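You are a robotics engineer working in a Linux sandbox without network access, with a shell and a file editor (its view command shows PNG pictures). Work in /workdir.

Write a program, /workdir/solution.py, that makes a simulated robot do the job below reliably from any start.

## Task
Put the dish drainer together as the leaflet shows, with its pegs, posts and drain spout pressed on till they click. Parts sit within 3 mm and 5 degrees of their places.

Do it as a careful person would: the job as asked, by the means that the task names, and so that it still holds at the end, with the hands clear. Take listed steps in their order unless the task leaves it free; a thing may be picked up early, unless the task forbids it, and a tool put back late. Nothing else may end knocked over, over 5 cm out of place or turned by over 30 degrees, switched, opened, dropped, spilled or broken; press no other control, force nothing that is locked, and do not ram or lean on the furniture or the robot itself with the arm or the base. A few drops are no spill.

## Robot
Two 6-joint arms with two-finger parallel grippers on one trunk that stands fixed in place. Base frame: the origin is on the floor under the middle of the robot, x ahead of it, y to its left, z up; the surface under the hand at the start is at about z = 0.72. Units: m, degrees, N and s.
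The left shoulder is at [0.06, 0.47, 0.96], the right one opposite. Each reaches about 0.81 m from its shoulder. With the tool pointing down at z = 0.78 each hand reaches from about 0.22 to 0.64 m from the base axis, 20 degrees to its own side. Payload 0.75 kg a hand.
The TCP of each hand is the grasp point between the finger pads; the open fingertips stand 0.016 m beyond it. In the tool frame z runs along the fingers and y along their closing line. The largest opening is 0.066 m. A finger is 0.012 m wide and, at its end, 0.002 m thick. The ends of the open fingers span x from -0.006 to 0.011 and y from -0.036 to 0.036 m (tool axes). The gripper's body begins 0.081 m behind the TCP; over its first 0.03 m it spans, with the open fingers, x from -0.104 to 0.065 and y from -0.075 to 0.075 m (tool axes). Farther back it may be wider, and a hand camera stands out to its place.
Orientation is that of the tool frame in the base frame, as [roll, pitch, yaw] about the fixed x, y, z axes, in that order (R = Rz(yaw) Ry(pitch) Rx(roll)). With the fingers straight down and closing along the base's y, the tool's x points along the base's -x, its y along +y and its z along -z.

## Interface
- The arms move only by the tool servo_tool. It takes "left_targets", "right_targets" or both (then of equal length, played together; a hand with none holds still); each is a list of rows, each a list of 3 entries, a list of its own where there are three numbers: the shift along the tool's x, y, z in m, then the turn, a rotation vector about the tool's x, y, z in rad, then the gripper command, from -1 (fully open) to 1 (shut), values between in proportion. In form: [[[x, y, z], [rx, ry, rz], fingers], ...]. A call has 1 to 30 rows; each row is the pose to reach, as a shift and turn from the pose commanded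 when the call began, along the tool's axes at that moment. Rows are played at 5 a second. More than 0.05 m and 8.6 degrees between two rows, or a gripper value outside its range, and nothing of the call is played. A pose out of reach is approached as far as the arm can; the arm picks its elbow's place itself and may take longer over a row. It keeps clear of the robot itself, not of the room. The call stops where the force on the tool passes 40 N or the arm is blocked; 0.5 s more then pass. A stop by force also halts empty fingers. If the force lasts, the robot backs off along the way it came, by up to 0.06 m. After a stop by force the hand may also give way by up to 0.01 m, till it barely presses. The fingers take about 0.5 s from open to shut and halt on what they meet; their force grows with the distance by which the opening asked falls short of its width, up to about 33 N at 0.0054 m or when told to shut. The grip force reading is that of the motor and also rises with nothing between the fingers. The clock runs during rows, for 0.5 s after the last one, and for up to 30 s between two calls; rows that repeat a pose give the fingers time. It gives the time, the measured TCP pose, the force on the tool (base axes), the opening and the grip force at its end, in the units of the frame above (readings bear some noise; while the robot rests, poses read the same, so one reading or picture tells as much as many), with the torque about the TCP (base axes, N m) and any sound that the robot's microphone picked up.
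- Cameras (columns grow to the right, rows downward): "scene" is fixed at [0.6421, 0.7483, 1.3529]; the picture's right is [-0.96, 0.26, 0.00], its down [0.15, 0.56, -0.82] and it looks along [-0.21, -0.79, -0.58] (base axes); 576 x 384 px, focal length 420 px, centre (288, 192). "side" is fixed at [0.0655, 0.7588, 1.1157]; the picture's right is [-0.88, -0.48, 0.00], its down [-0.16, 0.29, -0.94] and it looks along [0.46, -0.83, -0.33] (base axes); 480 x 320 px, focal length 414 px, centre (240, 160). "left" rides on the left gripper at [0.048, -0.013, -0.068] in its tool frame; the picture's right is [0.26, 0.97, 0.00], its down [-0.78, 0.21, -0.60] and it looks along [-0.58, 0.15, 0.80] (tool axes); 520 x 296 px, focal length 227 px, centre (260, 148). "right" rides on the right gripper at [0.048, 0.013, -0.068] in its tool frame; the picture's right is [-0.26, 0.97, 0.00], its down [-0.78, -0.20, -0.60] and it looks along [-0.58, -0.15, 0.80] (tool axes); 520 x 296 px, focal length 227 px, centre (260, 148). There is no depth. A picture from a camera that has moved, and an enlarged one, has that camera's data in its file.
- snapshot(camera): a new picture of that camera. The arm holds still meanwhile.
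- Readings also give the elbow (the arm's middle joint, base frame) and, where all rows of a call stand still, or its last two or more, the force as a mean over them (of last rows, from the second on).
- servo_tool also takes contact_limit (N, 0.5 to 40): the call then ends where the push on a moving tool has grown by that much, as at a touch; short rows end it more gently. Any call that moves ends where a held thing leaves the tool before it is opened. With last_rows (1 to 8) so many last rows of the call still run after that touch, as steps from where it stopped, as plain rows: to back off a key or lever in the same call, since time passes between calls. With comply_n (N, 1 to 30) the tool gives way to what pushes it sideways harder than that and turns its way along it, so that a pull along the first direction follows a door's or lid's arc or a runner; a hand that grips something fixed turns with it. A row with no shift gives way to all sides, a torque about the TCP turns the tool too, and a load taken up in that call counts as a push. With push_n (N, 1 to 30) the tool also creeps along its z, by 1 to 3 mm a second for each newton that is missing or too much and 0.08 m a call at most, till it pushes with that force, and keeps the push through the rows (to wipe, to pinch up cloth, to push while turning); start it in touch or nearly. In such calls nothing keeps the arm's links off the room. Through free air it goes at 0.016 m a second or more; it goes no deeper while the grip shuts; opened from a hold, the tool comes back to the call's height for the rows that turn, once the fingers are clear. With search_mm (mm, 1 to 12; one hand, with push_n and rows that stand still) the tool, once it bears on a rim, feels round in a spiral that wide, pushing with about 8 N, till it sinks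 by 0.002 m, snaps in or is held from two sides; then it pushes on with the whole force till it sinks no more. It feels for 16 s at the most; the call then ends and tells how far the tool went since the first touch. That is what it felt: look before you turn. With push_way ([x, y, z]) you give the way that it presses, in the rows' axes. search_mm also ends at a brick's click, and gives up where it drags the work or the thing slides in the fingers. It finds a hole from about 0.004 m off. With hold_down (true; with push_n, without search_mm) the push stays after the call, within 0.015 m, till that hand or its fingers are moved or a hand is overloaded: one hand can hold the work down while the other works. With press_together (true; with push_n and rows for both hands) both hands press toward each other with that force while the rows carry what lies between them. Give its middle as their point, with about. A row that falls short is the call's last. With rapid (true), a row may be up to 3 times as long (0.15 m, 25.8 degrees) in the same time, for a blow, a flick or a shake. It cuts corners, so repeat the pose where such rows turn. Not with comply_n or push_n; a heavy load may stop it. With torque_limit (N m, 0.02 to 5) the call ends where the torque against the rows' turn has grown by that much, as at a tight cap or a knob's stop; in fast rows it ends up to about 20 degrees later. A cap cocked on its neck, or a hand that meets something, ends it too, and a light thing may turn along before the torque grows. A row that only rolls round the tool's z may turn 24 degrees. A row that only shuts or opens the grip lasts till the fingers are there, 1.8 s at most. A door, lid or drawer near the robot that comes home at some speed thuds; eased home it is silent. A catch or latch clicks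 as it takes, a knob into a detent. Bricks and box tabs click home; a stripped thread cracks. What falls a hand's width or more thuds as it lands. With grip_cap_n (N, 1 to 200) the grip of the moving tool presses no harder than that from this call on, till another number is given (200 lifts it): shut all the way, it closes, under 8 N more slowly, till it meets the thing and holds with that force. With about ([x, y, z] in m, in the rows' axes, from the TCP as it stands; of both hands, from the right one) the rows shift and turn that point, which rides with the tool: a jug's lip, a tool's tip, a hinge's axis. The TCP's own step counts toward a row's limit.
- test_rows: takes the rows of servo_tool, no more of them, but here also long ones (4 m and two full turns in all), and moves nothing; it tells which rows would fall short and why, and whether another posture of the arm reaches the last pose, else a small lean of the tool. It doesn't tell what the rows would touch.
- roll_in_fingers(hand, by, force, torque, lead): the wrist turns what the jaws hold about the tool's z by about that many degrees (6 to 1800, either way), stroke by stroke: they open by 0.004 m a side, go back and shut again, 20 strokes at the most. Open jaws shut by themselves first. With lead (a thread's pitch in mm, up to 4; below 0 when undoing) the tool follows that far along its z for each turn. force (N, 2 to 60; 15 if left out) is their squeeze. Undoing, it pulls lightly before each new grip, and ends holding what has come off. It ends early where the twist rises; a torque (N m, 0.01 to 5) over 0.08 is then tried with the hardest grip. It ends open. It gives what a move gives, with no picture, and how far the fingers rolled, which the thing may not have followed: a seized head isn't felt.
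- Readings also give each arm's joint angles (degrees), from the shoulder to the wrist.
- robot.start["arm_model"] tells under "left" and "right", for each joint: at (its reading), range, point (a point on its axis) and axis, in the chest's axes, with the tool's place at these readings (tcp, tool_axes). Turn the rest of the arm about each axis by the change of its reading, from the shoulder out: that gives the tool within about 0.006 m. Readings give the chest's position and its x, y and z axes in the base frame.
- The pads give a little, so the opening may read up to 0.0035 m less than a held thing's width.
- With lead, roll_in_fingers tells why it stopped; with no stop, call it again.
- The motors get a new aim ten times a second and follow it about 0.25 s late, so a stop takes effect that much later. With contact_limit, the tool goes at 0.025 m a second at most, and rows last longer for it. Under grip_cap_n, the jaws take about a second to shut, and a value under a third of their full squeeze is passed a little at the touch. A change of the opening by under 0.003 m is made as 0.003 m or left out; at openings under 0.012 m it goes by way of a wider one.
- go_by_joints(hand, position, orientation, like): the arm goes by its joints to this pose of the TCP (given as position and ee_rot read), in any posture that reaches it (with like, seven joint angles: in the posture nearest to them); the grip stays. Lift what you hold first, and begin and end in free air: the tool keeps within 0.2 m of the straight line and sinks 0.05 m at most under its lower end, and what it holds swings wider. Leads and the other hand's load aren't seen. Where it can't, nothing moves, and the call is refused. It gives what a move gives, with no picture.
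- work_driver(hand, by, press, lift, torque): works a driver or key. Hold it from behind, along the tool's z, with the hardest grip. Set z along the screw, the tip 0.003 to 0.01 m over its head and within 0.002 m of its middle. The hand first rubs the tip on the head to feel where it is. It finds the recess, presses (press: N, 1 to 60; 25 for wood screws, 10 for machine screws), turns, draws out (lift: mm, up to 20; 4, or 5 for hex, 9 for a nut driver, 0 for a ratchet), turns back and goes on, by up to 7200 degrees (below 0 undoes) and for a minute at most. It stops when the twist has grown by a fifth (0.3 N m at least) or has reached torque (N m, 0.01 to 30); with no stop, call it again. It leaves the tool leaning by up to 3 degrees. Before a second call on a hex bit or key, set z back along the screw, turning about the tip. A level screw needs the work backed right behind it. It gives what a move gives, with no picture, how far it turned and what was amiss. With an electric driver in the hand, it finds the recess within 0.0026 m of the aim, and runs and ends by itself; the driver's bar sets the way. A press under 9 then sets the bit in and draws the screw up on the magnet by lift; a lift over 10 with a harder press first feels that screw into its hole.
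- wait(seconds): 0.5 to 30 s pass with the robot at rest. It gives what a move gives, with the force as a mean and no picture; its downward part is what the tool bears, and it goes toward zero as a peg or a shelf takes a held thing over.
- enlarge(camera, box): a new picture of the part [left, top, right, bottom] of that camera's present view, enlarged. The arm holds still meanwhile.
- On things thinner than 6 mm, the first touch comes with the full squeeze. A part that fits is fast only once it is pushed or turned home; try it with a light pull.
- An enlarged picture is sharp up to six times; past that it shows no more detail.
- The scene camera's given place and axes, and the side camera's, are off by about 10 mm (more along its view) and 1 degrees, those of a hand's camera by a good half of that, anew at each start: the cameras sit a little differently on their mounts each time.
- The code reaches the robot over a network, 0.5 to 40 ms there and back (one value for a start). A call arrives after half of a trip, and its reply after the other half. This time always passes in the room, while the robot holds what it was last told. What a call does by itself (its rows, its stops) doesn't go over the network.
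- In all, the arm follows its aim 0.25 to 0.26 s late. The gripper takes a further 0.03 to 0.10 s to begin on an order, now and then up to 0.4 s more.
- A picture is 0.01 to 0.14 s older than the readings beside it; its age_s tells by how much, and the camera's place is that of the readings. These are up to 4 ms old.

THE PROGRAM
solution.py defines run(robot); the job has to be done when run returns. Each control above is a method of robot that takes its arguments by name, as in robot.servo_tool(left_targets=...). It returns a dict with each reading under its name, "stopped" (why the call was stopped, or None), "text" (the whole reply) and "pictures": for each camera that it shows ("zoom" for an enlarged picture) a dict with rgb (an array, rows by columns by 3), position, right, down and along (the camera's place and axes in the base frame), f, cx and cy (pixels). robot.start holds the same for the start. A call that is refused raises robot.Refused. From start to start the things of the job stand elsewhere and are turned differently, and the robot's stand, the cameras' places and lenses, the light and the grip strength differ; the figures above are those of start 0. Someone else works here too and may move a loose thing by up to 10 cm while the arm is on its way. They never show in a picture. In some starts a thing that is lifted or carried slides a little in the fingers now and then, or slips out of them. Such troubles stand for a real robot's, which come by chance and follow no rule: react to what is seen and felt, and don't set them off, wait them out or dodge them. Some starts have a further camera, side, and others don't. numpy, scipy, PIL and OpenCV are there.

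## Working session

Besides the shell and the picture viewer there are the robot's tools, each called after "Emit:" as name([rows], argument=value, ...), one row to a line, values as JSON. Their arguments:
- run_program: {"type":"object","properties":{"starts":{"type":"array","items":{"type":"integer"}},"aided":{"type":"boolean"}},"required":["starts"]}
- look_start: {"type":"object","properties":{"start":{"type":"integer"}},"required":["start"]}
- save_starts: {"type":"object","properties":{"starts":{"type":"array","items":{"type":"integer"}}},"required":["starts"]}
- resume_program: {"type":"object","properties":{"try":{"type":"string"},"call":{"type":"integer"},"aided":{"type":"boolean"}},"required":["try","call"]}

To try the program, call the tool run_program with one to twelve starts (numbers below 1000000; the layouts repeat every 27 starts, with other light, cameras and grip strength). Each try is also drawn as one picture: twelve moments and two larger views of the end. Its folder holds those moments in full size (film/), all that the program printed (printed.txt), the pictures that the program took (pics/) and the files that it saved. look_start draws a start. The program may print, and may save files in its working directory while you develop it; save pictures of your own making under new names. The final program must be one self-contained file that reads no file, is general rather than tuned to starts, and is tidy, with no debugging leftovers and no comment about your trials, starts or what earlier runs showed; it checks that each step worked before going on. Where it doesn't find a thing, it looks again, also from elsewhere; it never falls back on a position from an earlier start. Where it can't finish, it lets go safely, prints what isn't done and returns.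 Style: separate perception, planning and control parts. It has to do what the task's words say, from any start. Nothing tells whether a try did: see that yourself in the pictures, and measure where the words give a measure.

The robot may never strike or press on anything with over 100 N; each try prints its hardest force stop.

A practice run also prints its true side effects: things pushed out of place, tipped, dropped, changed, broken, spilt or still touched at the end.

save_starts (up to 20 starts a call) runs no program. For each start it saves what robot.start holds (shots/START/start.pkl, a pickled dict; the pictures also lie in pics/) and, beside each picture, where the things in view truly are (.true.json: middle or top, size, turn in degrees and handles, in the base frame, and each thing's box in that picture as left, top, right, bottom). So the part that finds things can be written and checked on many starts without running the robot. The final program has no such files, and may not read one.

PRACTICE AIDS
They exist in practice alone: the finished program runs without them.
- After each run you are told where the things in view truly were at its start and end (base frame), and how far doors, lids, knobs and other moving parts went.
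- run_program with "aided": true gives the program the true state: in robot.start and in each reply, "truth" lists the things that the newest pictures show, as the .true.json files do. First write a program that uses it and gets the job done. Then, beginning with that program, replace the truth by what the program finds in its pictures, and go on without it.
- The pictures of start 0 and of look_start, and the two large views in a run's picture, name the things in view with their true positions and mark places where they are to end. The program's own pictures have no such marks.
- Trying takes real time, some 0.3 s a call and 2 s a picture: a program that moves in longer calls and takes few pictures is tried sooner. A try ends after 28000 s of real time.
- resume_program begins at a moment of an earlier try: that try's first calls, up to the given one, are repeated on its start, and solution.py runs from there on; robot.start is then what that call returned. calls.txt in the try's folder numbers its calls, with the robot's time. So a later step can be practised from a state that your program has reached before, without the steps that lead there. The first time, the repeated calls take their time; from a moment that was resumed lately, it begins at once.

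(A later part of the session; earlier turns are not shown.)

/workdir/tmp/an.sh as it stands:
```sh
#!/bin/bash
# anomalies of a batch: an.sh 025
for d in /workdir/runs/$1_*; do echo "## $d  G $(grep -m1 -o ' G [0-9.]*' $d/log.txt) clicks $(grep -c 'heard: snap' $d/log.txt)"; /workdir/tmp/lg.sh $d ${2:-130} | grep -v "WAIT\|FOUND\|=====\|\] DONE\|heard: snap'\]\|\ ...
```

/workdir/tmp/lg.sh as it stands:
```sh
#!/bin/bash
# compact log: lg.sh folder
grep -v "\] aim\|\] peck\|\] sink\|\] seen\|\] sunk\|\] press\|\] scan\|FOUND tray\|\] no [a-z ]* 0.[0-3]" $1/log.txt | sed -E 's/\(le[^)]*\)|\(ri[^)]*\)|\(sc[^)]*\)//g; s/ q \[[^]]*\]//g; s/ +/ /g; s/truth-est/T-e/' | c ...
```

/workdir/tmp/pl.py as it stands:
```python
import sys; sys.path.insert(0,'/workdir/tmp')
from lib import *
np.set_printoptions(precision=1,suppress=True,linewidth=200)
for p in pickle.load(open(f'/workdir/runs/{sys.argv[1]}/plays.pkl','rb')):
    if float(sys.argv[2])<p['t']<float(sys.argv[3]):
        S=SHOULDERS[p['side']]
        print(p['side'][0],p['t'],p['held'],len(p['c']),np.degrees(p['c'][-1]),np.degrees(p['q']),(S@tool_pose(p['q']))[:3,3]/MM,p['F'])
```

Emit:
run_program(starts=[244,273,730,759,794,833])

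```text
start 244: the program ran to its end; ended at 1405 s after 1646 calls; force stops 0; side effects: none; picture: runs/046_start244/film.png
truly, at the start (base frame, m): plate hoop middle [0.44, 0.43, 0.775], turned -90.0 degrees; plate hoop middle [0.44, 0.398, 0.775], turned -90.0 degrees; plate hoop middle [0.44, 0.366, 0.775], turned -90.0 degrees; plate hoop middle [0.44, 0.334, 0.775], turned -90.0 degrees; cutlery cup middle [0.443, 0.529, 0.757], turned -126.0 degrees; orange divider middle [0.3, 0.43, 0.774], turned -90.0 degrees; side rail middle [0.245, 0.116, 0.726], turned -90.0 degrees; side rail middle [0.528, -0.068, 0.726], turned 91.0 degrees; yellow tumbler peg middle [0.434, -0.168, 0.778], turned -90.0 degrees; yellow tumbler peg middle [0.434, -0.22, 0.778], turned -90.0 degrees; yellow tumbler peg middle [0.434, -0.272, 0.778], turned -90.0 degrees; white corner post middle [0.486, -0.142, 0.772], turned -90.0 degrees; white corner post middle [0.486, -0.194, 0.772], turned -90.0 degrees; white corner post middle [0.486, -0.246, 0.772], turned -90.0 degrees; white corner post middle [0.486, -0.298, 0.772], turned -90.0 degrees; grey drain spout middle [0.593, -0.156, 0.73], turned 37.0 degrees
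truly, at the end (base frame, m): plate hoop middle [0.391, 0.21, 0.783], turned -90.0 degrees; plate hoop middle [0.391, 0.178, 0.783], turned -90.0 degrees; plate hoop middle [0.391, 0.146, 0.783], turned -90.0 degrees; plate hoop middle [0.391, 0.113, 0.783], turned -90.0 degrees; cutlery cup middle [0.425, -0.011, 0.773], turned -90.0 degrees; orange divider middle [0.426, -0.011, 0.786], turned 90.0 degrees; side rail middle [0.301, 0.1, 0.831], turned -90.0 degrees; side rail middle [0.481, 0.099, 0.831], turned 90.0 degrees; yellow tumbler peg middle [0.431, 0.066, 0.791], turned 120.0 degrees; yellow tumbler peg middle [0.351, 0.066, 0.791], turned -150.0 degrees; yellow tumbler peg middle [0.351, -0.008, 0.792], turned -105.0 degrees; white corner post middle [0.481, 0.245, 0.798], turned -136.0 degrees; white corner post middle [0.301, 0.245, 0.798], turned -135.0 degrees; white corner post middle [0.481, -0.045, 0.798], turned 165.0 degrees; white corner post middle [0.301, -0.045, 0.798], turned 45.0 degrees; grey drain spout middle [0.346, -0.089, 0.743], turned 180.0 degrees

start 273: the program ran to its end; ended at 1699 s after 2096 calls; force stops 0; side effects: none; picture: runs/046_start273/film.png
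truly, at the start (base frame, m): plate hoop middle [0.49, 0.33, 0.775], turned -90.0 degrees; plate hoop middle [0.49, 0.298, 0.775], turned -90.0 degrees; plate hoop middle [0.49, 0.266, 0.775], turned -90.0 degrees; plate hoop middle [0.49, 0.234, 0.775], turned -90.0 degrees; cutlery cup middle [0.59, 0.285, 0.757], turned -110.0 degrees; orange divider middle [0.35, 0.33, 0.774], turned -90.0 degrees; side rail middle [0.295, -0.047, 0.726], turned -94.0 degrees; side rail middle [0.597, -0.02, 0.726], turned -92.0 degrees; yellow tumbler peg middle [0.484, -0.268, 0.778], turned -90.0 degrees; yellow tumbler peg middle [0.484, -0.32, 0.778], turned -90.0 degrees; yellow tumbler peg middle [0.484, -0.372, 0.778], turned -90.0 degrees; white corner post middle [0.536, -0.242, 0.772], turned -90.0 degrees; white corner post middle [0.536, -0.294, 0.772], turned -90.0 degrees; white corner post middle [0.536, -0.346, 0.772], turned -90.0 degrees; white corner post middle [0.536, -0.398, 0.772], turned -90.0 degrees; grey drain spout middle [0.356, -0.36, 0.73], turned -108.0 degrees
truly, at the end (base frame, m): plate hoop middle [0.441, 0.112, 0.783], turned 90.0 degrees; plate hoop middle [0.441, 0.081, 0.783], turned -90.0 degrees; plate hoop middle [0.441, 0.049, 0.783], turned 90.0 degrees; plate hoop middle [0.441, 0.015, 0.783], turned 90.0 degrees; cutlery cup middle [0.476, -0.108, 0.773], turned 90.0 degrees; orange divider middle [0.476, -0.108, 0.786], turned -90.0 degrees; side rail middle [0.531, 0.003, 0.831], turned -90.0 degrees; side rail middle [0.351, 0.003, 0.831], turned -90.0 degrees; yellow tumbler peg middle [0.481, -0.031, 0.791], turned -165.0 degrees; yellow tumbler peg middle [0.401, -0.031, 0.791], turned 180.0 degrees; yellow tumbler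 peg middle [0.401, -0.105, 0.791], turned -105.0 degrees; white corner post middle [0.531, 0.148, 0.798], turned -78.0 degrees; white corner post middle [0.351, 0.148, 0.798], turned -93.0 degrees; white corner post middle [0.531, -0.142, 0.798], turned -146.0 degrees; white corner post middle [0.351, -0.142, 0.798], turned 91.0 degrees; grey drain spout middle [0.396, -0.186, 0.743], turned -180.0 degrees

start 730: the program ran to its end; ended at 1464 s after 1954 calls; force stops 0; side effects: none; picture: runs/046_start730/film.png
truly, at the start (base frame, m): plate hoop middle [0.44, 0.43, 0.775], turned -90.0 degrees; plate hoop middle [0.44, 0.398, 0.775], turned -90.0 degrees; plate hoop middle [0.44, 0.366, 0.775], turned -90.0 degrees; plate hoop middle [0.44, 0.334, 0.775], turned -90.0 degrees; cutlery cup middle [0.442, 0.529, 0.757], turned -126.0 degrees; orange divider middle [0.3, 0.43, 0.774], turned -90.0 degrees; side rail middle [0.245, 0.116, 0.726], turned -90.0 degrees; side rail middle [0.528, -0.068, 0.726], turned 91.0 degrees; yellow tumbler peg middle [0.434, -0.168, 0.778], turned -90.0 degrees; yellow tumbler peg middle [0.434, -0.22, 0.778], turned -90.0 degrees; yellow tumbler peg middle [0.434, -0.272, 0.778], turned -90.0 degrees; white corner post middle [0.486, -0.142, 0.772], turned -90.0 degrees; white corner post middle [0.486, -0.194, 0.772], turned -90.0 degrees; white corner post middle [0.486, -0.246, 0.772], turned -90.0 degrees; white corner post middle [0.486, -0.298, 0.772], turned -90.0 degrees; grey drain spout middle [0.593, -0.156, 0.73], turned 37.0 degrees
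truly, at the end (base frame, m): plate hoop middle [0.391, 0.211, 0.783], turned -90.0 degrees; plate hoop middle [0.39, 0.179, 0.783], turned -90.0 degrees; plate hoop middle [0.391, 0.147, 0.783], turned -90.0 degrees; plate hoop middle [0.391, 0.115, 0.783], turned -90.0 degrees; cutlery cup middle [0.425, -0.009, 0.773], turned 90.0 degrees; orange divider middle [0.425, -0.009, 0.786], turned 90.0 degrees; side rail middle [0.3, 0.101, 0.831], turned 90.0 degrees; side rail middle [0.48, 0.102, 0.831], turned 90.0 degrees; yellow tumbler peg middle [0.43, 0.067, 0.791], turned -164.0 degrees; yellow tumbler peg middle [0.35, 0.067, 0.791], turned 60.0 degrees; yellow tumbler peg middle [0.35, -0.007, 0.791], turned -165.0 degrees; white corner post middle [0.48, 0.246, 0.798], turned -165.0 degrees; white corner post middle [0.3, 0.246, 0.798], turned -135.0 degrees; white corner post middle [0.48, -0.044, 0.798], turned 139.0 degrees; white corner post middle [0.3, -0.044, 0.798], turned 75.0 degrees; grey drain spout middle [0.345, -0.088, 0.743], turned -180.0 degrees

start 759: the program ran to its end; ended at 1440 s after 1746 calls; force stops 0; side effects: none; picture: runs/046_start759/film.png
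truly, at the start (base frame, m): plate hoop middle [0.49, 0.33, 0.775], turned -90.0 degrees; plate hoop middle [0.49, 0.298, 0.775], turned -90.0 degrees; plate hoop middle [0.49, 0.266, 0.775], turned -90.0 degrees; plate hoop middle [0.49, 0.234, 0.775], turned -90.0 degrees; cutlery cup middle [0.59, 0.285, 0.757], turned -110.0 degrees; orange divider middle [0.35, 0.33, 0.774], turned -90.0 degrees; side rail middle [0.295, -0.047, 0.726], turned -94.0 degrees; side rail middle [0.597, -0.02, 0.726], turned -92.0 degrees; yellow tumbler peg middle [0.484, -0.268, 0.778], turned -90.0 degrees; yellow tumbler peg middle [0.484, -0.32, 0.778], turned -90.0 degrees; yellow tumbler peg middle [0.484, -0.372, 0.778], turned -90.0 degrees; white corner post middle [0.536, -0.242, 0.772], turned -90.0 degrees; white corner post middle [0.536, -0.294, 0.772], turned -90.0 degrees; white corner post middle [0.536, -0.346, 0.772], turned -90.0 degrees; white corner post middle [0.536, -0.398, 0.772], turned -90.0 degrees; grey drain spout middle [0.356, -0.359, 0.73], turned -108.0 degrees
truly, at the end (base frame, m): plate hoop middle [0.44, 0.111, 0.783], turned -89.0 degrees; plate hoop middle [0.441, 0.081, 0.783], turned -89.0 degrees; plate hoop middle [0.441, 0.047, 0.783], turned 91.0 degrees; plate hoop middle [0.442, 0.015, 0.783], turned 91.0 degrees; cutlery cup middle [0.476, -0.108, 0.773], turned 91.0 degrees; orange divider middle [0.476, -0.107, 0.786], turned -89.0 degrees; side rail middle [0.531, 0.002, 0.831], turned -89.0 degrees; side rail middle [0.351, 0.001, 0.831], turned -89.0 degrees; yellow tumbler peg middle [0.482, -0.032, 0.791], turned -149.0 degrees; yellow tumbler peg middle [0.402, -0.033, 0.791], turned -14.0 degrees; yellow tumbler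 peg middle [0.403, -0.107, 0.792], turned 91.0 degrees; white corner post middle [0.53, 0.147, 0.798], turned -74.0 degrees; white corner post middle [0.35, 0.145, 0.798], turned -90.0 degrees; white corner post middle [0.533, -0.143, 0.798], turned -104.0 degrees; white corner post middle [0.353, -0.145, 0.798], turned 0.0 degrees; grey drain spout middle [0.399, -0.188, 0.743], turned -179.0 degrees

start 794: the program ran to its end; ended at 1512 s after 1878 calls; force stops 0; side effects: none; picture: runs/046_start794/film.png
truly, at the start (base frame, m): plate hoop middle [0.44, 0.43, 0.775], turned -90.0 degrees; plate hoop middle [0.44, 0.398, 0.775], turned -90.0 degrees; plate hoop middle [0.44, 0.366, 0.775], turned -90.0 degrees; plate hoop middle [0.44, 0.334, 0.775], turned -90.0 degrees; cutlery cup middle [0.232, 0.369, 0.757], turned 17.0 degrees; orange divider middle [0.3, 0.43, 0.774], turned -90.0 degrees; side rail middle [0.247, 0.029, 0.726], turned -89.0 degrees; side rail middle [0.534, -0.204, 0.726], turned 92.0 degrees; yellow tumbler peg middle [0.434, -0.168, 0.778], turned -90.0 degrees; yellow tumbler peg middle [0.434, -0.22, 0.778], turned -90.0 degrees; yellow tumbler peg middle [0.434, -0.272, 0.778], turned -90.0 degrees; white corner post middle [0.486, -0.142, 0.772], turned -90.0 degrees; white corner post middle [0.486, -0.194, 0.772], turned -90.0 degrees; white corner post middle [0.486, -0.246, 0.772], turned -90.0 degrees; white corner post middle [0.486, -0.298, 0.772], turned -90.0 degrees; grey drain spout middle [0.271, -0.173, 0.73], turned -53.0 degrees
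truly, at the end (base frame, m): plate hoop middle [0.398, 0.216, 0.783], turned -92.0 degrees; plate hoop middle [0.396, 0.183, 0.783], turned -92.0 degrees; plate hoop middle [0.395, 0.151, 0.783], turned 88.0 degrees; plate hoop middle [0.394, 0.119, 0.783], turned 88.0 degrees; cutlery cup middle [0.424, -0.006, 0.773], turned 88.0 degrees; orange divider middle [0.425, -0.006, 0.786], turned 88.0 degrees; side rail middle [0.303, 0.108, 0.831], turned -92.0 degrees; side rail middle [0.483, 0.102, 0.831], turned 88.0 degrees; yellow tumbler peg middle [0.432, 0.07, 0.791], turned -151.0 degrees; yellow tumbler peg middle [0.353, 0.073, 0.791], turned -77.0 degrees; yellow tumbler peg middle [0.35, -0.001, 0.791], turned 103.0 degrees; white corner post middle [0.488, 0.247, 0.798], turned 28.0 degrees; white corner post middle [0.309, 0.253, 0.798], turned 2.0 degrees; white corner post middle [0.479, -0.043, 0.798], turned -106.0 degrees; white corner post middle [0.299, -0.037, 0.798], turned 58.0 degrees; grey drain spout middle [0.342, -0.082, 0.743], turned -2.0 degrees

start 833: the program ran to its end; ended at 1431 s after 1813 calls; force stops 0; side effects: none; picture: runs/046_start833/film.png
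truly, at the start (base frame, m): plate hoop middle [0.59, 0.43, 0.775], turned -90.0 degrees; plate hoop middle [0.59, 0.398, 0.775], turned -90.0 degrees; plate hoop middle [0.59, 0.366, 0.775], turned -90.0 degrees; plate hoop middle [0.59, 0.334, 0.775], turned -90.0 degrees; cutlery cup middle [0.466, 0.546, 0.757], turned -169.0 degrees; orange divider middle [0.45, 0.43, 0.774], turned -90.0 degrees; side rail middle [0.382, -0.013, 0.726], turned -87.0 degrees; side rail middle [0.69, 0.153, 0.726], turned -83.0 degrees; yellow tumbler peg middle [0.584, -0.168, 0.778], turned -90.0 degrees; yellow tumbler peg middle [0.584, -0.22, 0.778], turned -90.0 degrees; yellow tumbler peg middle [0.584, -0.272, 0.778], turned -90.0 degrees; white corner post middle [0.636, -0.142, 0.772], turned -90.0 degrees; white corner post middle [0.636, -0.194, 0.772], turned -90.0 degrees; white corner post middle [0.636, -0.246, 0.772], turned -90.0 degrees; white corner post middle [0.636, -0.298, 0.772], turned -90.0 degrees; grey drain spout middle [0.424, -0.253, 0.73], turned -3.0 degrees
truly, at the end (base frame, m): plate hoop middle [0.54, 0.209, 0.783], turned -90.0 degrees; plate hoop middle [0.539, 0.178, 0.783], turned -90.0 degrees; plate hoop middle [0.539, 0.146, 0.783], turned -90.0 degrees; plate hoop middle [0.54, 0.113, 0.783], turned -90.0 degrees; cutlery cup middle [0.574, -0.01, 0.773], turned -90.0 degrees; orange divider middle [0.574, -0.01, 0.786], turned 90.0 degrees; side rail middle [0.629, 0.099, 0.831], turned -90.0 degrees; side rail middle [0.449, 0.099, 0.831], turned -90.0 degrees; yellow tumbler peg middle [0.58, 0.065, 0.791], turned -46.0 degrees; yellow tumbler peg middle [0.5, 0.065, 0.791], turned 15.0 degrees; yellow tumbler peg middle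 [0.5, -0.009, 0.791], turned 16.0 degrees; white corner post middle [0.63, 0.244, 0.798], turned 15.0 degrees; white corner post middle [0.45, 0.244, 0.798], turned 108.0 degrees; white corner post middle [0.63, -0.046, 0.798], turned -135.0 degrees; white corner post middle [0.45, -0.046, 0.798], turned -16.0 degrees; grey drain spout middle [0.495, -0.09, 0.743], turned 0.0 degrees
```

```bash
cd /workdir && tmp/an.sh 046 150 14; grep -h "stoop" runs/046_*/log.txt | cut -c1-70
```

```text
## /workdir/runs/046_start244  G  G 33.4 clicks 8
[433s L68] follow peg [0.41, 0.57] True
Trying again: the fingers missed the post
[1237s L218] stoop 4.9 -> 1.4 G 0.6 w 25.3 F [-0. -2. 5.] sup -1.00 
[1319s L228] stoop 1.7 -> 2.1 G 0.8 w 24.6 F [-0. 1. 5.] sup -1.00 
[1325s L229] SLID rail [-0.1 1.63 -2.79] [-16.85 0.68 -0.28] lift
The drainer is put together.
real 1943.7369101047516
## /workdir/runs/046_start273  G  G 30.4 clicks 8
[175s L10] SLID hoop [0.15 0.72 4.41] [ 0.96 0.83 -0.1 ] approach
[195s L14] follow hoop [0.29, 0.71] True
[195s L14] NOT YET hoop [ 0.07 0.98 -0.1 ] [ 5.19 -0.06 0.04] 
[254s L25] SLID hoop [1.02 0.2 6.39] [-1.51 -0.18 -0.06] lift
[276s L27] SLID hoop [0.34 0.69 0.68] [-6.15 0.49 -0.03] approach
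[364s L44] follow hoop [0.47, 0.65] True
[831s L132] follow divider [0.39, 0.38] True
[833s L133] follow divider [0.39, 0.4] True
[838s L134] follow divider [0.38, 0.42] True
[845s L136] follow divider [0.36, 0.47] True
Trying again: the divider has slid in the fingers
[856s L141] follow divider [0.39, 0.64] True
[856s L141] SLID divider [-0.15 1.44 7.95] [-2.13 2.61 0.03] confirm
[907s L146] follow divider [0.0, 0.0] False
## /workdir/runs/046_start730  G  G 33.1 clicks 8
[878s L149] NOT YET hoop [-0.05 0.52 -0.01] [ 4.75 -0.01 -0.07] 
[1283s L236] stoop 4.2 -> 0.8 G 0.8 w 24.5 F [4. 0. 5.] sup -1.00 
[1372s L248] stoop 2.1 -> 0.6 G 0.0 w 24.3 F [-5. 6. 10.] sup -1.00 
[1378s L249] SLID rail [-0.84 -0.76 -1.75] [11. -0.08 -0.07] lift
The drainer is put together.
real 2110.3862764835358
## /workdir/runs/046_start759  G  G 33.0 clicks 8
[380s L48] NOT YET hoop [0.19 0.76 0.13] [ 4.53 -0.19 -0.1 ] 
[1274s L228] stoop 2.9 -> 0.5 G 0.5 w 24.7 F [-2. 4. 8.] sup 0.51 
[1353s L238] stoop 3.8 -> 1.1 G 2.2 w 25.4 F [-0. -2. 9.] sup -1.00 
The drainer is put together.
real 2035.9587392807007
## /workdir/runs/046_start794  G  G 33.5 clicks 8
[11s L0] no tray 0.50 4s
[1167s L213] stoop 3.9 -> 0.6 G 0.1 w 24.4 F [-4. -2. 5.] sup -1.00 
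[1253s L223] stoop 2.8 -> 1.6 G 0.0 w 24.7 F [-0. -2. 11.] sup -1.00 
 TEXT ['stopped in row 1 : the held thing left the tool; the commanded pose is now the measured one']
Trying again: stopped in row 1 : the held thing left the tool; the commanded pose is now the measured one
[1306s L227] stoop 2.3 -> 1.3 G 0.0 w 25.0 F [-2. -4. 8.] sup -1.00 
[1312s L228] SLID rail [ 0.46 -0.95 -1.51] [ 9.7 -0.38 0.05] lift
[1329s L229] follow tray [0.35, 0.56] True
[1365s L243] follow hoop [0.19, 0.54] True
[1365s L244] follow hoop [0.14, 0.57] True
[1365s L245] follow hoop [0.15, 0.56] True
[1365s L246] follow hoop [0.11, 0.56] True
[1488s L296] follow spout [0.44, 0.44] True
The drainer is put together.
## /workdir/runs/046_start833  G  G 32.6 clicks 8
[260s L29] follow hoop [0.29, 0.71] True
[260s L29] NOT YET hoop [ 0.24 0.94 -0. ] [ 5.22 -0.18 0.15] 
[673s L121] SLID cup [ 0.08 -0.29 2.4 ] [ 2.81 0.15 -0.31] approach
[893s L163] follow hoop [0.41, 0.69] True
[1280s L249] stoop 3.5 -> 1.5 G 0.0 w 24.5 F [-2. 3. 8.] sup -1.00 
[1345s L259] stoop 3.6 -> 2.2 G 0.4 w 25.3 F [-8. 2. 9.] sup -1.00 
[1351s L260] SLID rail [ 0.35 -1. -1.16] [10.6 0.01 0.01] lift
The drainer is put together.
real 2039.130048274994
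[1237s L218] stoop 4.9 -> 1.4 G 0.6 w 25.3 F [-0. -2.  5.] sup -1.00 
[1319s L228] stoop 1.7 -> 2.1 G 0.8 w 24.6 F [-0.  1.  5.] sup -1.00 
[1519s L267] stoop 2.0 -> -0.2 G 0.1 w 24.7 F [-2.  1.  2.] sup 0.56 
[1596s L278] stoop 2.8 -> 0.3 G 0.2 w 24.4 F [4. 1. 5.] sup -1.00 
[1283s L236] stoop 4.2 -> 0.8 G 0.8 w 24.5 F [4. 0. 5.] sup -1.00 
[1372s L248] stoop 2.1 -> 0.6 G 0.0 w 24.3 F [-5.  6. 10.] sup -1.00 
[1274s L228] stoop 2.9 -> 0.5 G 0.5 w 24.7 F [-2.  4.  8.] sup 0.51 
[1353s L238] stoop 3.8 -> 1.1 G 2.2 w 25.4 F [-0. -2.  9.] sup -1.00 
[1167s L213] stoop 3.9 -> 0.6 G 0.1 w 24.4 F [-4. -2.  5.] sup -1.00 
[1253s L223] stoop 2.8 -> 1.6 G 0.0 w 24.7 F [-0. -2. 11.] sup -1.00 
[1306s L227] stoop 2.3 -> 1.3 G 0.0 w 25.0 F [-2. -4.  8.] sup -1.00 
[1280s L249] stoop 3.5 -> 1.5 G 0.0 w 24.5 F [-2.  3.  8.] sup -1.00 
[1345s L259] stoop 3.6 -> 2.2 G 0.4 w 25.3 F [-8.  2.  9.] sup -1.00 
```

```bash
cd /workdir && for s in 273 794; do t=$(grep "DONE spout" runs/046_start$s/log.txt | head -1 | sed 's/\[\([0-9]*\)s.*/\1/'); grep -B6 "DONE spout" runs/046_start$s/log.txt | cut -c1-150; python3 tmp/pl.py 046_start$s $((t-22)) $((t-6)) | cut -c1-170; done
```

```text
[1069s L170] press 12.0 -0.0 [-3.  10.7  3.1] G 30.0 w 15.9 F [ -5. -18.   4.] off [ 1.47 -0.19  1.42] [-0.07 -1.48 -0.05] sup 0.69 
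[1071s L171] follow spout [0.67, 0.7] True
[1071s L171] press 15.5 0.3 [-0.5  9.4  5.2] G 29.7 w 15.9 F [ -6. -21.   4.] off [ 1.19 -0.07  1.16] [-0.02 -1.8  -0.02] sup 0.68 
[1073s L172] press 19.0 1.2 [-2.1 17.   6.8] G 30.0 w 15.6 F [ -6. -24.   3.] off [ 1.21 -0.25  0.78] [-0.21 -3.29 -0.24] sup 0.70 
   TEXT ['heard: snap']
[1075s L173] press 22.5 3.8 [-3.4 21.3  6.6] G 30.3 w 15.6 F [ -7. -28.   3.] off [ 0.87  0.32 -0.06] [ 0.    0.37 -0.46] sup 0.73 
[1093s L175] DONE spout [ 0.51 -0.45  0.35] [-0.21  0.24  0.02] 
l 1071.8 None 1 [-51.8  32.1 106.5  27.6  28.2 102.2] [-48.6  32.7 108.   27.9  29.9 102.6] [388.6 167.9 758.6] [-2.6 16.3  6.3]
r 1073.0 spout 1 [ 59.   36.9 103.7 -53.3  40.6   7.5] [ 55.1  37.9 106.  -52.4  42.1   7.3] [ 392.7 -178.9  749.7] [ -6.1 -24.2   3.4]
l 1073.9 None 1 [-52.4  32.1 106.2  27.4  27.7 102.3] [-48.6  32.7 108.   28.   30.  102.3] [388.6 167.8 758.6] [-4.5 21.5  7.5]
r 1075.0 spout 1 [ 60.3  38.4 100.6 -51.4  44.1   6. ] [ 55.8  39.4 103.1 -50.4  45.9   5.4] [ 393.5 -175.5  750.2] [ -7.1 -27.9   3.1]
r 1075.9 spout 1 [ 59.2  38.4 101.1 -51.2  44.6   5.8] [ 55.9  39.4 103.1 -50.6  46.    5.6] [ 393.6 -175.5  750.2] [ -2.8 -17.1   1.5]
l 1076.6 None 1 [-51.5  32.1 106.4  27.5  28.3 102.3] [-48.6  32.7 107.9  28.   30.  102.3] [388.7 167.7 758.5] [-2.2 15.1  4.4]
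r 1077.3 spout 1 [ 58.   38.5 101.6 -51.   45.1   5.7] [ 55.9  39.4 103.1 -50.6  46.1   5.7] [ 393.6 -175.6  750.2] [ -1.5 -12.    1.2]
l 1078.1 None 1 [-50.5  32.  106.7  27.6  28.8 102.4] [-48.6  32.8 107.9  27.9  30.  102.3] [388.8 167.6 758.5] [-0.9  9.7  4.1]
r 1078.8 spout 1 [ 56.9  38.6 102.1 -50.8  45.6   5.6] [ 55.9  39.4 103.1 -50.6  46.1   5.6] [ 393.6 -175.7  750.2] [ 0.  -5.3 -0.2]
l 1079.5 None 1 [-49.6  32.  106.9  27.7  29.3 102.5] [-48.6  32.8 107.8  27.7  30.  102.7] [388.8 167.6 758.5] [-2.1  7.1  2. ]
r 1080.2 spout 1 [ 55.8  38.6 102.6 -50.6  46.2   5.5] [ 55.9  39.4 103.1 -50.6  46.1   5.7] [ 393.5 -175.7  750.2] [1.4 1.1 0.3]
l 1081.3 None 1 [-48.5  32.  107.   27.4  29.9 103.1] [-48.5  32.7 107.8  27.5  30.  103. ] [388.8 167.6 758.6] [-2.3  3.6  3.7]
l 1082.4 None 3 [-48.5  32.  107.   27.3  29.9 103.3] [-48.5  32.7 107.8  27.5  30.1 103. ] [388.9 167.5 758.7] [-0.9  1.4 -0.2]
l 1084.1 None 6 [-50.1  25.9 109.   24.5  33.7 105.6] [-49.9  27.6 108.8  24.8  34.2 105. ] [378.7 164.7 790.9] [ 4.2 -4.9 -4.5]
r 1085.3 spout 1 [ 55.6  38.1 103.3 -51.3  45.5   6.6] [ 56.   39.4 103.2 -50.7  46.2   5.7] [ 392.9 -176.   750.3] [2.  4.  0.7]
r 1086.4 spout 3 [ 55.6  38.1 103.3 -51.3  45.5   6.6] [ 55.8  39.3 103.3 -50.8  46.1   6.3] [ 394.5 -176.8  751.2] [ 1.5  2.  -0.5]
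[780s L132] sunk G 33.1 w 15.9 F [-1. -6. -1.] off [-0.24  0.12  1.21] [ 0.28  0.17 -0.16] sup 0.72 
[797s L134] press 8.5 -0.0 [-0.1  4.3  2.4] G 33.1 w 15.9 F [ 1. -8.  1.] off [1.02 0.13 1.32] [-0.24 -0.84 -0.15] sup 0.66 
[799s L135] press 12.0 -0.1 [ 0.5  4.9 -0.5] G 32.8 w 15.9 F [ -6. -18.   2.] off [ 1.   -0.03  1.26] [-0.77 -0.85 -0.31] sup 0.68 
[801s L136] press 15.5 0.0 [-0.3 10.6 -3.1] G 32.9 w 15.9 F [ -4. -19.   4.] off [-0.   -0.44  1.23] [-0.85  0.15 -0.54] sup 0.71 
   TEXT ['heard: snap']
[803s L137] press 19.0 -0.1 [-3.2 15.1  7.3] G 33.3 w 15.9 F [  3. -15.  -3.] off [0.42 0.16 0.  ] [ 0.03 -0.02 -0.33] sup 0.73 
[820s L139] DONE spout [0.41 0.09 0.01] [ 0.05  0.42 -0.13] 
l 798.3 None 1 [ -51.4   22.2  135.2   93.    21.7 -133.4] [ -50.2   23.4  135.7   91.7   22.4 -132.2] [341.5 250.7 759.7] [-0.5  4.8  1. ]
r 799.0 spout 1 [ 52.3  36.6  96.1  11.2  37.  135. ] [ 49.7  37.2  98.2  10.8  37.3 134.3] [344.2 -99.7 752.5] [ -6.1 -18.5   2.2]
l 800.0 None 1 [ -52.    22.   134.7   93.3   21.4 -133.3] [ -50.1   23.3  135.8   92.    22.3 -132.4] [341.9 250.9 759.9] [-0.5  9.  -3.4]
r 800.8 spout 1 [ 52.9  36.5  95.7  11.5  36.8 135.2] [ 49.8  37.5  97.6  10.3  38.1 135.1] [344.6 -99.4 752.3] [ -4.3 -19.1   3.6]
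l 801.9 None 1 [ -52.7   22.4  134.3   93.4   21.2 -133.3] [ -50.1   23.3  135.8   91.9   22.3 -132.3] [342.  251.  759.9] [-4.5 14.6  4.2]
r 802.6 spout 1 [ 53.4  35.3  96.   12.5  35.9 134.3] [ 49.9  37.6  97.6  10.5  37.8 134.4] [344.5 -98.  752.2] [  2.8 -14.9  -3.2]
r 803.6 spout 1 [ 52.6  35.6  96.3  12.   36.4 134.4] [ 49.8  37.5  97.6  10.6  37.8 134.3] [344.6 -98.  752.2] [ -1.2 -15.4  -0.7]
l 804.3 None 1 [ -52.    22.4  134.6   93.2   21.5 -133.3] [ -50.    23.4  135.8   92.5   22.3 -133. ] [342.6 251.5 759.8] [-3.2 13.4  6. ]
r 805.0 spout 1 [ 51.7  35.9  96.6  11.6  36.8 134.4] [ 49.8  37.5  97.6  10.5  37.8 134.3] [344.6 -98.1 752.3] [ 1.4 -8.2 -1.6]
l 805.8 None 1 [ -51.3   22.4  134.9   93.2   21.8 -133.4] [ -49.9   23.4  135.8   92.8   22.3 -133. ] [342.7 251.4 759.8] [-4.7  8.2  6. ]
r 806.5 spout 1 [ 50.9  36.2  96.9  11.   37.3 134.5] [ 49.9  37.5  97.6  10.4  37.8 134.5] [344.6 -98.2 752.3] [-0.5 -6.5 -0.8]
l 807.2 None 1 [ -50.6   22.4  135.2   93.3   22.1 -133.6] [ -49.9   23.4  135.8   92.5   22.3 -132.5] [342.7 251.4 759.9] [-1.5  3.8 -0.4]
r 808.0 spout 1 [ 50.1  36.5  97.2  10.5  37.8 134.6] [ 49.9  37.5  97.6  10.4  37.8 134.5] [344.6 -98.2 752.3] [ 0.6 -1.4  0.5]
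l 808.7 None 1 [ -49.9   22.4  135.4   92.5   22.4 -132.8] [ -49.9   23.4  135.7   92.3   22.2 -132.4] [343.1 251.1 760. ] [0.2 0.7 0.3]
l 809.8 None 3 [ -49.8   22.4  135.4   92.9   22.3 -133. ] [ -49.8   23.4  135.7   92.4   22.4 -132.7] [343.8 251.6 760.3] [-1.6  1.5 -0.7]
l 811.9 None 6 [ -52.8   14.2  138.4   79.3   24.2 -121.3] [ -52.6   15.6  137.9   78.    24.1 -120.1] [328.8 250.3 793.8] [ 4.  -2.7 -4.6]
r 813.2 spout 1 [ 50.3  36.3  97.6  10.   37.3 135.3] [ 49.9  37.5  97.6  10.3  37.8 134.6] [344.6 -98.2 752.3] [ 0.8 -1.2  0.8]
```

```bash
cd /workdir && awk '/===== divider/{f=1} /===== spout/{f=0} f' runs/046_start273/log.txt | grep -v "WAIT\| aim " | cut -c1-150 | head -60
```

```text
[783s L126] ===== divider 7 l tilt 50 roll 0 q [5, 21, 134, -71, 56, 148] at [0, 1, 85] -> l tilt 50 roll 0 q [-44, 65, 38, -50, 47, 67]
[831s L132] follow divider [0.39, 0.38] True
[833s L133] follow divider [0.39, 0.4] True
[838s L133] peck G 30.1 w 10.9 F [ 3. -3. 14.] off [ 1.8  -4.   79.37] [-1.13 -0.54  0.07] sup 0.39 
[838s L134] follow divider [0.38, 0.42] True
[838s L134] seen G 30.1 w 10.9 F [ 3. -3. 14.] off [-1.8   0.79 78.39] [1.63 1.92 0.19] sup 0.44 
[845s L135] peck G 30.1 w 10.9 F [-4.  4. 18.] off [ 1.17 -4.19 77.37] [-0.83 -0.28 -0.22] sup 0.46 
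[845s L136] follow divider [0.36, 0.47] True
[845s L136] seen G 30.1 w 10.9 F [-4.  4. 18.] off [-1.57  1.42 76.51] [3.13 1.56 0.57] sup 0.47 
Trying again: the divider has slid in the fingers
[856s L141] follow divider [0.39, 0.64] True
[856s L141] SLID divider [-0.15  1.44  7.95] [-2.13  2.61  0.03] confirm
[856s L141] ===== divider 5 l tilt 59 roll 6 q [-44, 54, 50, -63, 43, 82] at [0, 3, 94] >> l tilt 69 roll 3 q [-38, 39, 76, -88, 47, 107] | r tilt 53 
[907s L146] follow divider [0.0, 0.0] False
Trying again: the divider isn't where it was
[909s L148] scan [ 0.38 -0.25  0.76] [ 0.11 65.  ] {'anyhow': True}
[926s L149] FOUND divider 0.00 0.75(le.79 ri.68 sc.73 si.78 c0.93) [ 345 -261  723] yaw 95 up 0.05 9s
[926s L149] ===== divider 5 r tilt 27 roll 0 q [14, 28, 132, 62, 30, 39] at [4, 0, 86] -> r tilt 60 roll 0 q [58, 39, 101, -94, 47, 129]
[942s L151] follow divider [0.65, 0.68] True
[973s L155] peck G 30.0 w 26.8 F [-0.  1.  3.] off [ 0.7  -0.25 67.92] [ 0.19 -0.16  0.12] sup 0.75 
[974s L155] peck G 30.0 w 26.8 F [-0.  2.  2.] off [ 0.25  0.15 65.54] [ 0.18 -0.19  0.07] sup 0.75 
[974s L156] seen G 30.0 w 26.8 F [-0.  2.  2.] off [-0.18 -0.1  65.61] [-0.03 -0.11  0.11] sup 0.72 
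[975s L156] sink 0 G 30.4 w 26.8 F [1. 1. 3.] off [-0.    0.47 55.29] [-0.17 -0.18 -0.27] sup 0.72 
[976s L156] sink 0 G 29.9 w 26.8 F [0. 1. 2.] off [-0.29  0.45 46.69] [-0.12 -0.12 -0.34] sup 0.72 
[977s L156] sink 0 G 30.0 w 26.8 F [1. 1. 3.] off [-0.49  0.58 39.35] [-0.06 -0.05 -0.44] sup 0.72 
[977s L156] sink 0 G 30.0 w 26.8 F [-1.  0.  3.] off [-0.05  0.7  32.4 ] [ 0.07 -0.13 -0.29] sup 0.72 
[978s L156] sink 0 G 30.1 w 26.8 F [0. 1. 3.] off [-0.43  0.42 27.76] [-0.02 -0.02 -0.32] sup 0.72 
[979s L156] sink 0 G 30.3 w 26.8 F [1. 1. 3.] off [-0.36  0.35 23.8 ] [-0.04 -0.   -0.33] sup 0.72 
[980s L156] sink 0 G 29.6 w 26.8 F [0. 2. 2.] off [-0.56  0.41 20.86] [-0.03  0.06 -0.32] sup 0.72 
[980s L156] sink 0 G 30.0 w 26.8 F [-1.  1.  2.] off [-0.24  0.65 18.57] [ 0.    0.09 -0.28] sup 0.72 
[981s L156] sink 0 G 30.1 w 26.8 F [-2. -0.  4.] off [ 0.03  0.61 16.19] [ 0.08  0.   -0.19] sup 0.72 
[982s L156] sink 0 G 30.2 w 26.8 F [-2. -4.  4.] off [ 0.76  0.6  12.19] [ 0.2  -0.15 -0.09] sup 0.72 
[982s L156] sink 0 G 30.4 w 26.8 F [-3. -3.  3.] off [0.66 0.64 8.83] [ 0.28 -0.15 -0.02] sup 0.72 
[983s L156] sink 0 G 29.8 w 26.8 F [-2. -2.  3.] off [0.6  0.53 5.86] [ 0.25 -0.16 -0.04] sup 0.72 
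[984s L156] sink 0 G 29.6 w 26.8 F [-1. -2.  4.] off [0.83 0.68 2.58] [ 0.19 -0.14 -0.13] sup 0.72 
[985s L156] sink 0 G 30.5 w 26.8 F [-4. -5.  4.] off [0.65 0.77 1.2 ] [ 0.25 -0.14 -0.08] sup 0.72 
[985s L156] sink 2 G 30.5 w 26.8 F [-2. -2.  5.] off [0.15 0.48 1.11] [ 0.19 -0.02 -0.05] sup 0.72 
[986s L156] sink 4 G 30.5 w 26.8 F [-1.  1.  5.] off [-0.44 -0.18  0.66] [0.02 0.09 0.01] sup 0.72 
[987s L156] sink 6 G 29.9 w 26.8 F [2. 1. 4.] off [-0.41 -0.16  0.54] [-0.03  0.02 -0.03] sup 0.72 
[987s L157] sunk G 29.9 w 26.8 F [2. 1. 4.] off [0.33 1.21 0.5 ] [ 0.7  -0.58 -0.35] sup 0.70 
[996s L158] DONE divider [-1.11  1.01  0.51] [0.79 0.36 0.37] 
```

```bash
cd /workdir && awk '/1306s/{f=1} f' runs/046_start794/log.txt | grep -v "WAIT\| aim \|sink\|peck" | cut -c1-170 | head -40; python3 tmp/pl.py 046_start794 1305 1331 | cut -c1-170
```

```text
[1306s L227] stoop 2.3 -> 1.3 G 0.0 w 25.0 F [-2. -4.  8.] sup -1.00 
[1312s L228] SLID rail [ 0.46 -0.95 -1.51] [ 9.7  -0.38  0.05] lift
[1329s L229] follow tray [0.35, 0.56] True
[1338s L232] seen G 32.7 w 19.0 F [1. 1. 3.] off [ 0.32 -0.32 12.95] [ 0.01 -0.16  0.13] sup 0.81 
[1343s L233] sunk G 33.2 w 19.0 F [-1. -1.  2.] off [-0.36  0.63  0.31] [ 1.37 -0.   -0.05] sup 0.76 
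[1354s L234] DONE rail [-0.14 -0.55  0.31] [ 0.47  0.   -0.01] 
[1365s L243] follow hoop [0.19, 0.54] True
[1365s L244] follow hoop [0.14, 0.57] True
[1365s L245] follow hoop [0.15, 0.56] True
[1365s L246] follow hoop [0.11, 0.56] True
[1396s L257] sunk G 33.1 w 10.4 F [-1.  2.  0.] off [ 0.23 -0.99  0.06] [-5.35 -0.14 -0.1 ] sup 0.67 
[1407s L258] DONE hoop [-0.04  0.24 -0.04] [ 0.11 -0.16  0.22] 
[1416s L263] follow hoop [0.7, 0.74] True
[1420s L264] sunk G 33.2 w 10.4 F [-1.  0.  1.] off [ 0.11 -0.97  0.1 ] [-5.16 -0.13 -0.07] sup 0.68 
[1432s L265] DONE hoop [-0.11 -0.31 -0.07] [-0.3  -0.09 -0.02] 
[1442s L270] follow hoop [0.73, 0.77] True
[1445s L271] sunk G 32.3 w 10.4 F [ 2. -2. -0.] off [-0.11  1.11  0.06] [ 5.16  0.09 -0.03] sup 0.67 
[1456s L272] DONE hoop [ 0.09  0.09 -0.07] [-0.03  0.12  0.21] 
[1468s L278] sunk G 32.7 w 10.4 F [-1. -0. -0.] off [-0.04  1.23  0.18] [5.19 0.06 0.07] sup 0.70 
[1481s L279] DONE hoop [-0.28 -0.17 -0.06] [0.17 0.07 0.09] 
[1488s L296] follow spout [0.44, 0.44] True
The drainer is put together.
real 2203.4243257045746
r 1305.5 None 1 [ 54.4  36.9 111.1  66.3  27.6 -92.3] [ 53.9  36.7 111.2  66.5  27.7 -92.6] [255.8 -57.1 741.1] [ 1.2 -3.8 10.7]
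r 1306.2 None 1 [ 54.3  36.9 111.2  66.1  27.7 -92.2] [ 53.9  36.7 111.1  66.1  27.8 -92.4] [255.7 -57.2 741.2] [-1.5 -4.4  8.5]
r 1307.5 None 3 [ 54.3  36.9 111.2  66.1  27.7 -92.2] [ 53.8  36.8 111.   65.8  27.9 -92.1] [256.1 -57.4 740.7] [-0.9 -2.5  7.1]
r 1308.6 rail 1 [ 54.7  34.5 111.   64.8  28.  -90.7] [ 54.4  36.4 111.   64.2  27.9 -90.3] [252.6 -56.3 742.9] [ 2.9  3.  -5.7]
r 1309.3 rail 1 [ 54.3  33.6 111.2  63.9  28.3 -89.6] [ 54.4  35.5 111.1  63.5  28.3 -89.7] [252.5 -55.1 749.3] [ 2.7  4.4 -6.4]
r 1310.1 rail 1 [ 54.1  32.7 111.4  62.8  28.7 -88.3] [ 54.4  34.7 111.3  62.6  28.6 -88.4] [252.1 -55.4 754.2] [ 2.6  5.2 -6.3]
r 1310.8 rail 1 [ 54.   31.9 111.5  61.6  29.  -87.1] [ 54.4  33.7 111.7  62.1  28.6 -87.7] [252.6 -55.4 759.8] [ 2.7  3.5 -6.3]
r 1311.9 rail 3 [ 54.8  29.6 111.5  58.9  29.7 -83.7] [ 54.4  31.6 111.7  58.9  29.9 -84.2] [251.9 -54.9 774. ] [ 2.   2.5 -5.6]
l 1323.2 None 44 [-108.7   18.4  110.2   50.8   90.5  -30.6] [-108.4   18.9  110.3   50.3   90.4  -30.4] [109.6 132.6 937.2] [0.8 0.6 1.8]
r 1329.0 rail 21 [ 58.6  27.5  90.6  25.3  37.5 -45.9] [ 58.4  28.1  91.4  25.3  37.8 -46.3] [297.5  15.3 874.6] [-4.  -7.8  0.8]
```

```bash
cd /workdir && python3 tmp/mont.py tmp/m.jpg 2 0.7 runs/046_start794/look22[4-9].jpg; sed -n '/def stopover/,/def tray_shift/p' src/k_plan.py; grep -n "SIDES_UP" src/*.py | head; sed -n '/^SIDES_UP/,/^def strewn/p' src/*.py | head -40; python3 tmp/pl.py 046_start794 1252 1300 | cut -c1-170
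```

```text
    def stopover(self, part, *onward):
        """How to lay the part on the table; if a home, a way and placers follow, so that it can go on there.
        As a last resort it is set down as it hangs from the hand, and may tip over."""
        holds = [Hold(arm, inv(part.local), arm.width) for arm in self.scene.arms if arm.held is part]
        if not (hold := holds[0] if holds else self.any_hold(part)):
            return NO_PLAN
        hanging = [shifted(rests_of(part, [-hold.grasp[:3, 2]])[0], Z * height) for height in (0, 10 * MM)]
        for poses in itertools.chain(self.free_spots(part, rests_of(part)[:2]), self.free_spots(part, hanging)):
            plans = [self.plan(part, T, Z * LIFT, self.scene.arms) for T in poses]
            index, _ = cheapest(np.array([plan.cost for plan in plans]),
                                lambda k: self.plan(part, *onward, at=poses[k]).cost if onward else 0)
            if index:
                return plans[index[0]]
        return NO_PLAN

    def hindrance(self, part, at, way, arms):
        """What it costs at the least to hold the part at a pose."""
        kind = KINDS[part.kind]
        choices = (self.options(arm, part, at, way, kind.grasps, kind.widths) for arm in arms)
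        return min((cheapest(guesses + kind.costs, lambda k: best(k)[1])[1] for guesses, best in choices), default=math.inf)

    def tray_shift(self, part, home, way, placers):
src/d_models.py:219:SIDES_UP = {"hoop": [(0, 1, 0.035)], "peg": [(1, 0, -0.028), Z], "post": [X, Z], "cup": [Z, X, Y, -Z],
src/fa_find.py:29:    turns = [turn_onto(up, Z) for up in ups or SIDES_UP.get(thing.kind, [Z])]
src/g_scene.py:227:        if finds and freedom is FREE and thing.parent is self.table and thing.kind in SIDES_UP:  # It may well lie flat there.
src/n_skill.py:105:            if thing.parent is self.scene.table and thing.kind in SIDES_UP:
src/p_task.py:15:    loose = thing.kind in SIDES_UP
SIDES_UP = {"hoop": [(0, 1, 0.035)], "peg": [(1, 0, -0.028), Z], "post": [X, Z], "cup": [Z, X, Y, -Z],
            "divider": [(1, 0, 0.05)], "spout": [(1, 0, -0.055), Z], "rail": [Z, Y]}


# =============================================================================
# Perception, 1: one Gaussian belief over the errors of arms, cameras and things.
# =============================================================================

def spread(millimetres, degrees):
    return np.r_[np.broadcast_to(millimetres, 3) * MM, np.broadcast_to(degrees, 3) * DEG]


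class Frame:
    """A pose relative to a parent frame, or to the robot's base."""

    def __init__(self, local, parent=None):
        self.local, self.parent, self.slot = local, parent, None

    @property
    def pose(self):
        return self.parent.pose @ self.local if self.parent else self.local

    def own_effect(self):
        return twists(self.pose)

    def correct(self, step):
        self.local = self.local @ pose(step[:3], rot(step[3:]))


class Joints(Frame):
    """An arm: its joints stand off their readings by unknown offsets."""

    def __init__(self, parent):
        super().__init__(pose(), parent)
        self.angles, self.offsets = np.zeros(6), np.zeros(6)

    def read(self, angles):
        self.angles = angles
        self.local = tool_pose(angles + self.offsets)

r 1252.2 None 1 [ 55.3  35.1 109.7  41.6  30.3 -67.8] [ 55.1  35.3 109.4  41.1  30.5 -67.1] [252.9 -77.1 741.1] [ 1.1 -0.7  9.3]
r 1253.0 None 1 [ 55.3  35.2 109.8  41.7  30.2 -68. ] [ 55.1  35.3 109.4  41.1  30.5 -67.2] [252.9 -77.1 741.1] [-0.4 -2.4 11.2]
r 1254.3 None 3 [ 55.3  35.2 109.8  41.7  30.2 -68. ] [ 55.   35.3 109.4  41.2  30.3 -67.4] [254.  -77.1 740.8] [-0.2 -0.4  8.6]
r 1255.4 rail 1 [ 55.1  32.6 109.7  40.8  30.8 -66.8] [ 55.   34.6 109.6  40.6  30.7 -66.4] [253.5 -77.3 745.1] [ 3.5  5.4 -5.4]
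r 1256.1 rail 1 [ 55.1  31.8 109.6  40.   31.3 -66. ] [ 55.   34.  109.6  39.7  31.4 -65.8] [253.2 -77.6 749.5] [ 1.4  2.8 -6.2]
r 1256.8 rail 1 [ 55.   31.  109.8  39.3  31.8 -65.1] [ 55.   33.  109.6  39.2  31.7 -65.4] [254.3 -76.2 756.6] [ 4.1  4.7 -6.2]
r 1257.7 rail 1 [ 55.1  30.3 109.9  38.5  32.4 -64.1] [ 55.1  32.7 109.7  39.6  31.5 -65.4] [254.9 -75.  758.4] [ 1.5  2.8 -0.5]
l 1258.8 None 3 [-10.1 -27.1 115.    0.5  70.2  -0.1] [-10.4 -26.6 115.2   0.8  70.3  -0.6] [ 346.3  420.2 1075.4] [-0.1  0.1 -4.4]
r 1260.0 rail 3 [ 55.1  31.6 109.6  39.5  31.5 -65.6] [ 55.   32.3 109.7  38.9  31.8 -65.3] [255.4 -75.4 761. ] [ 2.7  3.4 -3.5]
r 1261.1 None 3 [ 55.1  31.2 109.6  39.2  31.7 -65.7] [ 55.   32.1 109.6  39.   32.  -65.6] [255.2 -74.6 762.8] [ 2.   3.6 -3.8]
r 1263.0 None 7 [ 53.3  24.6 111.5  35.8  35.8 -63.1] [ 53.6  25.6 111.1  35.4  36.  -63.1] [260.3 -83.1 803.4] [ 2.   5.5 -4.9]
l 1270.1 None 29 [-36.3  22.3 102.3 -45.3  72.7  12.1] [-36.   22.1 102.4 -44.3  72.6  11.3] [295.3 134.6 899.7] [-5.8  4.1 -0.2]
r 1276.7 None 22 [ 53.7  28.6  78.   16.3  75.2 -71.6] [ 53.6  28.4  78.6  16.2  75.2 -71.3] [299.6 -54.6 915.5] [-5.5 -6.6 -1.1]
r 1293.0 None 28 [ 51.4  30.7 114.6  60.3  30.3 -88.2] [ 51.5  31.  114.6  59.7  30.2 -87.6] [260.2 -78.8 768. ] [0.3 0.  1.9]
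r 1294.7 None 3 [ 52.4  32.3 113.   62.3  29.6 -89.6] [ 52.2  32.8 113.5  61.3  29.6 -88.4] [258.7 -72.9 759.1] [-2.1 -3.6  3.4]
r 1295.8 None 1 [ 52.5  30.8 113.2  62.5  29.6 -89.8] [ 52.2  32.4 113.5  62.5  29.3 -89.8] [261.  -69.7 763.2] [ 3.   1.6 -5.2]
r 1296.7 None 1 [ 52.5  32.2 113.5  62.1  29.8 -89.2] [ 52.2  32.7 113.6  62.5  29.7 -89.8] [258.3 -70.9 761.2] [0.1 1.4 1.7]
r 1298.4 None 5 [ 54.   36.  110.9  65.4  28.1 -91.8] [ 53.3  36.2 111.8  64.5  28.5 -91.1] [255.6 -63.6 742.2] [ -3.7 -12.2  11.4]
r 1299.1 None 1 [ 54.2  36.1 110.8  65.6  27.9 -91.9] [ 53.3  36.2 111.8  64.5  28.5 -91.1] [255.6 -63.6 742.1] [ -6.5 -14.   11.3]
r 1299.8 None 1 [ 54.4  36.1 110.6  65.9  27.7 -92. ] [ 53.3  36.3 111.8  64.9  28.4 -91.4] [255.9 -63.  741.9] [ -4.2 -13.8  12.7]
```

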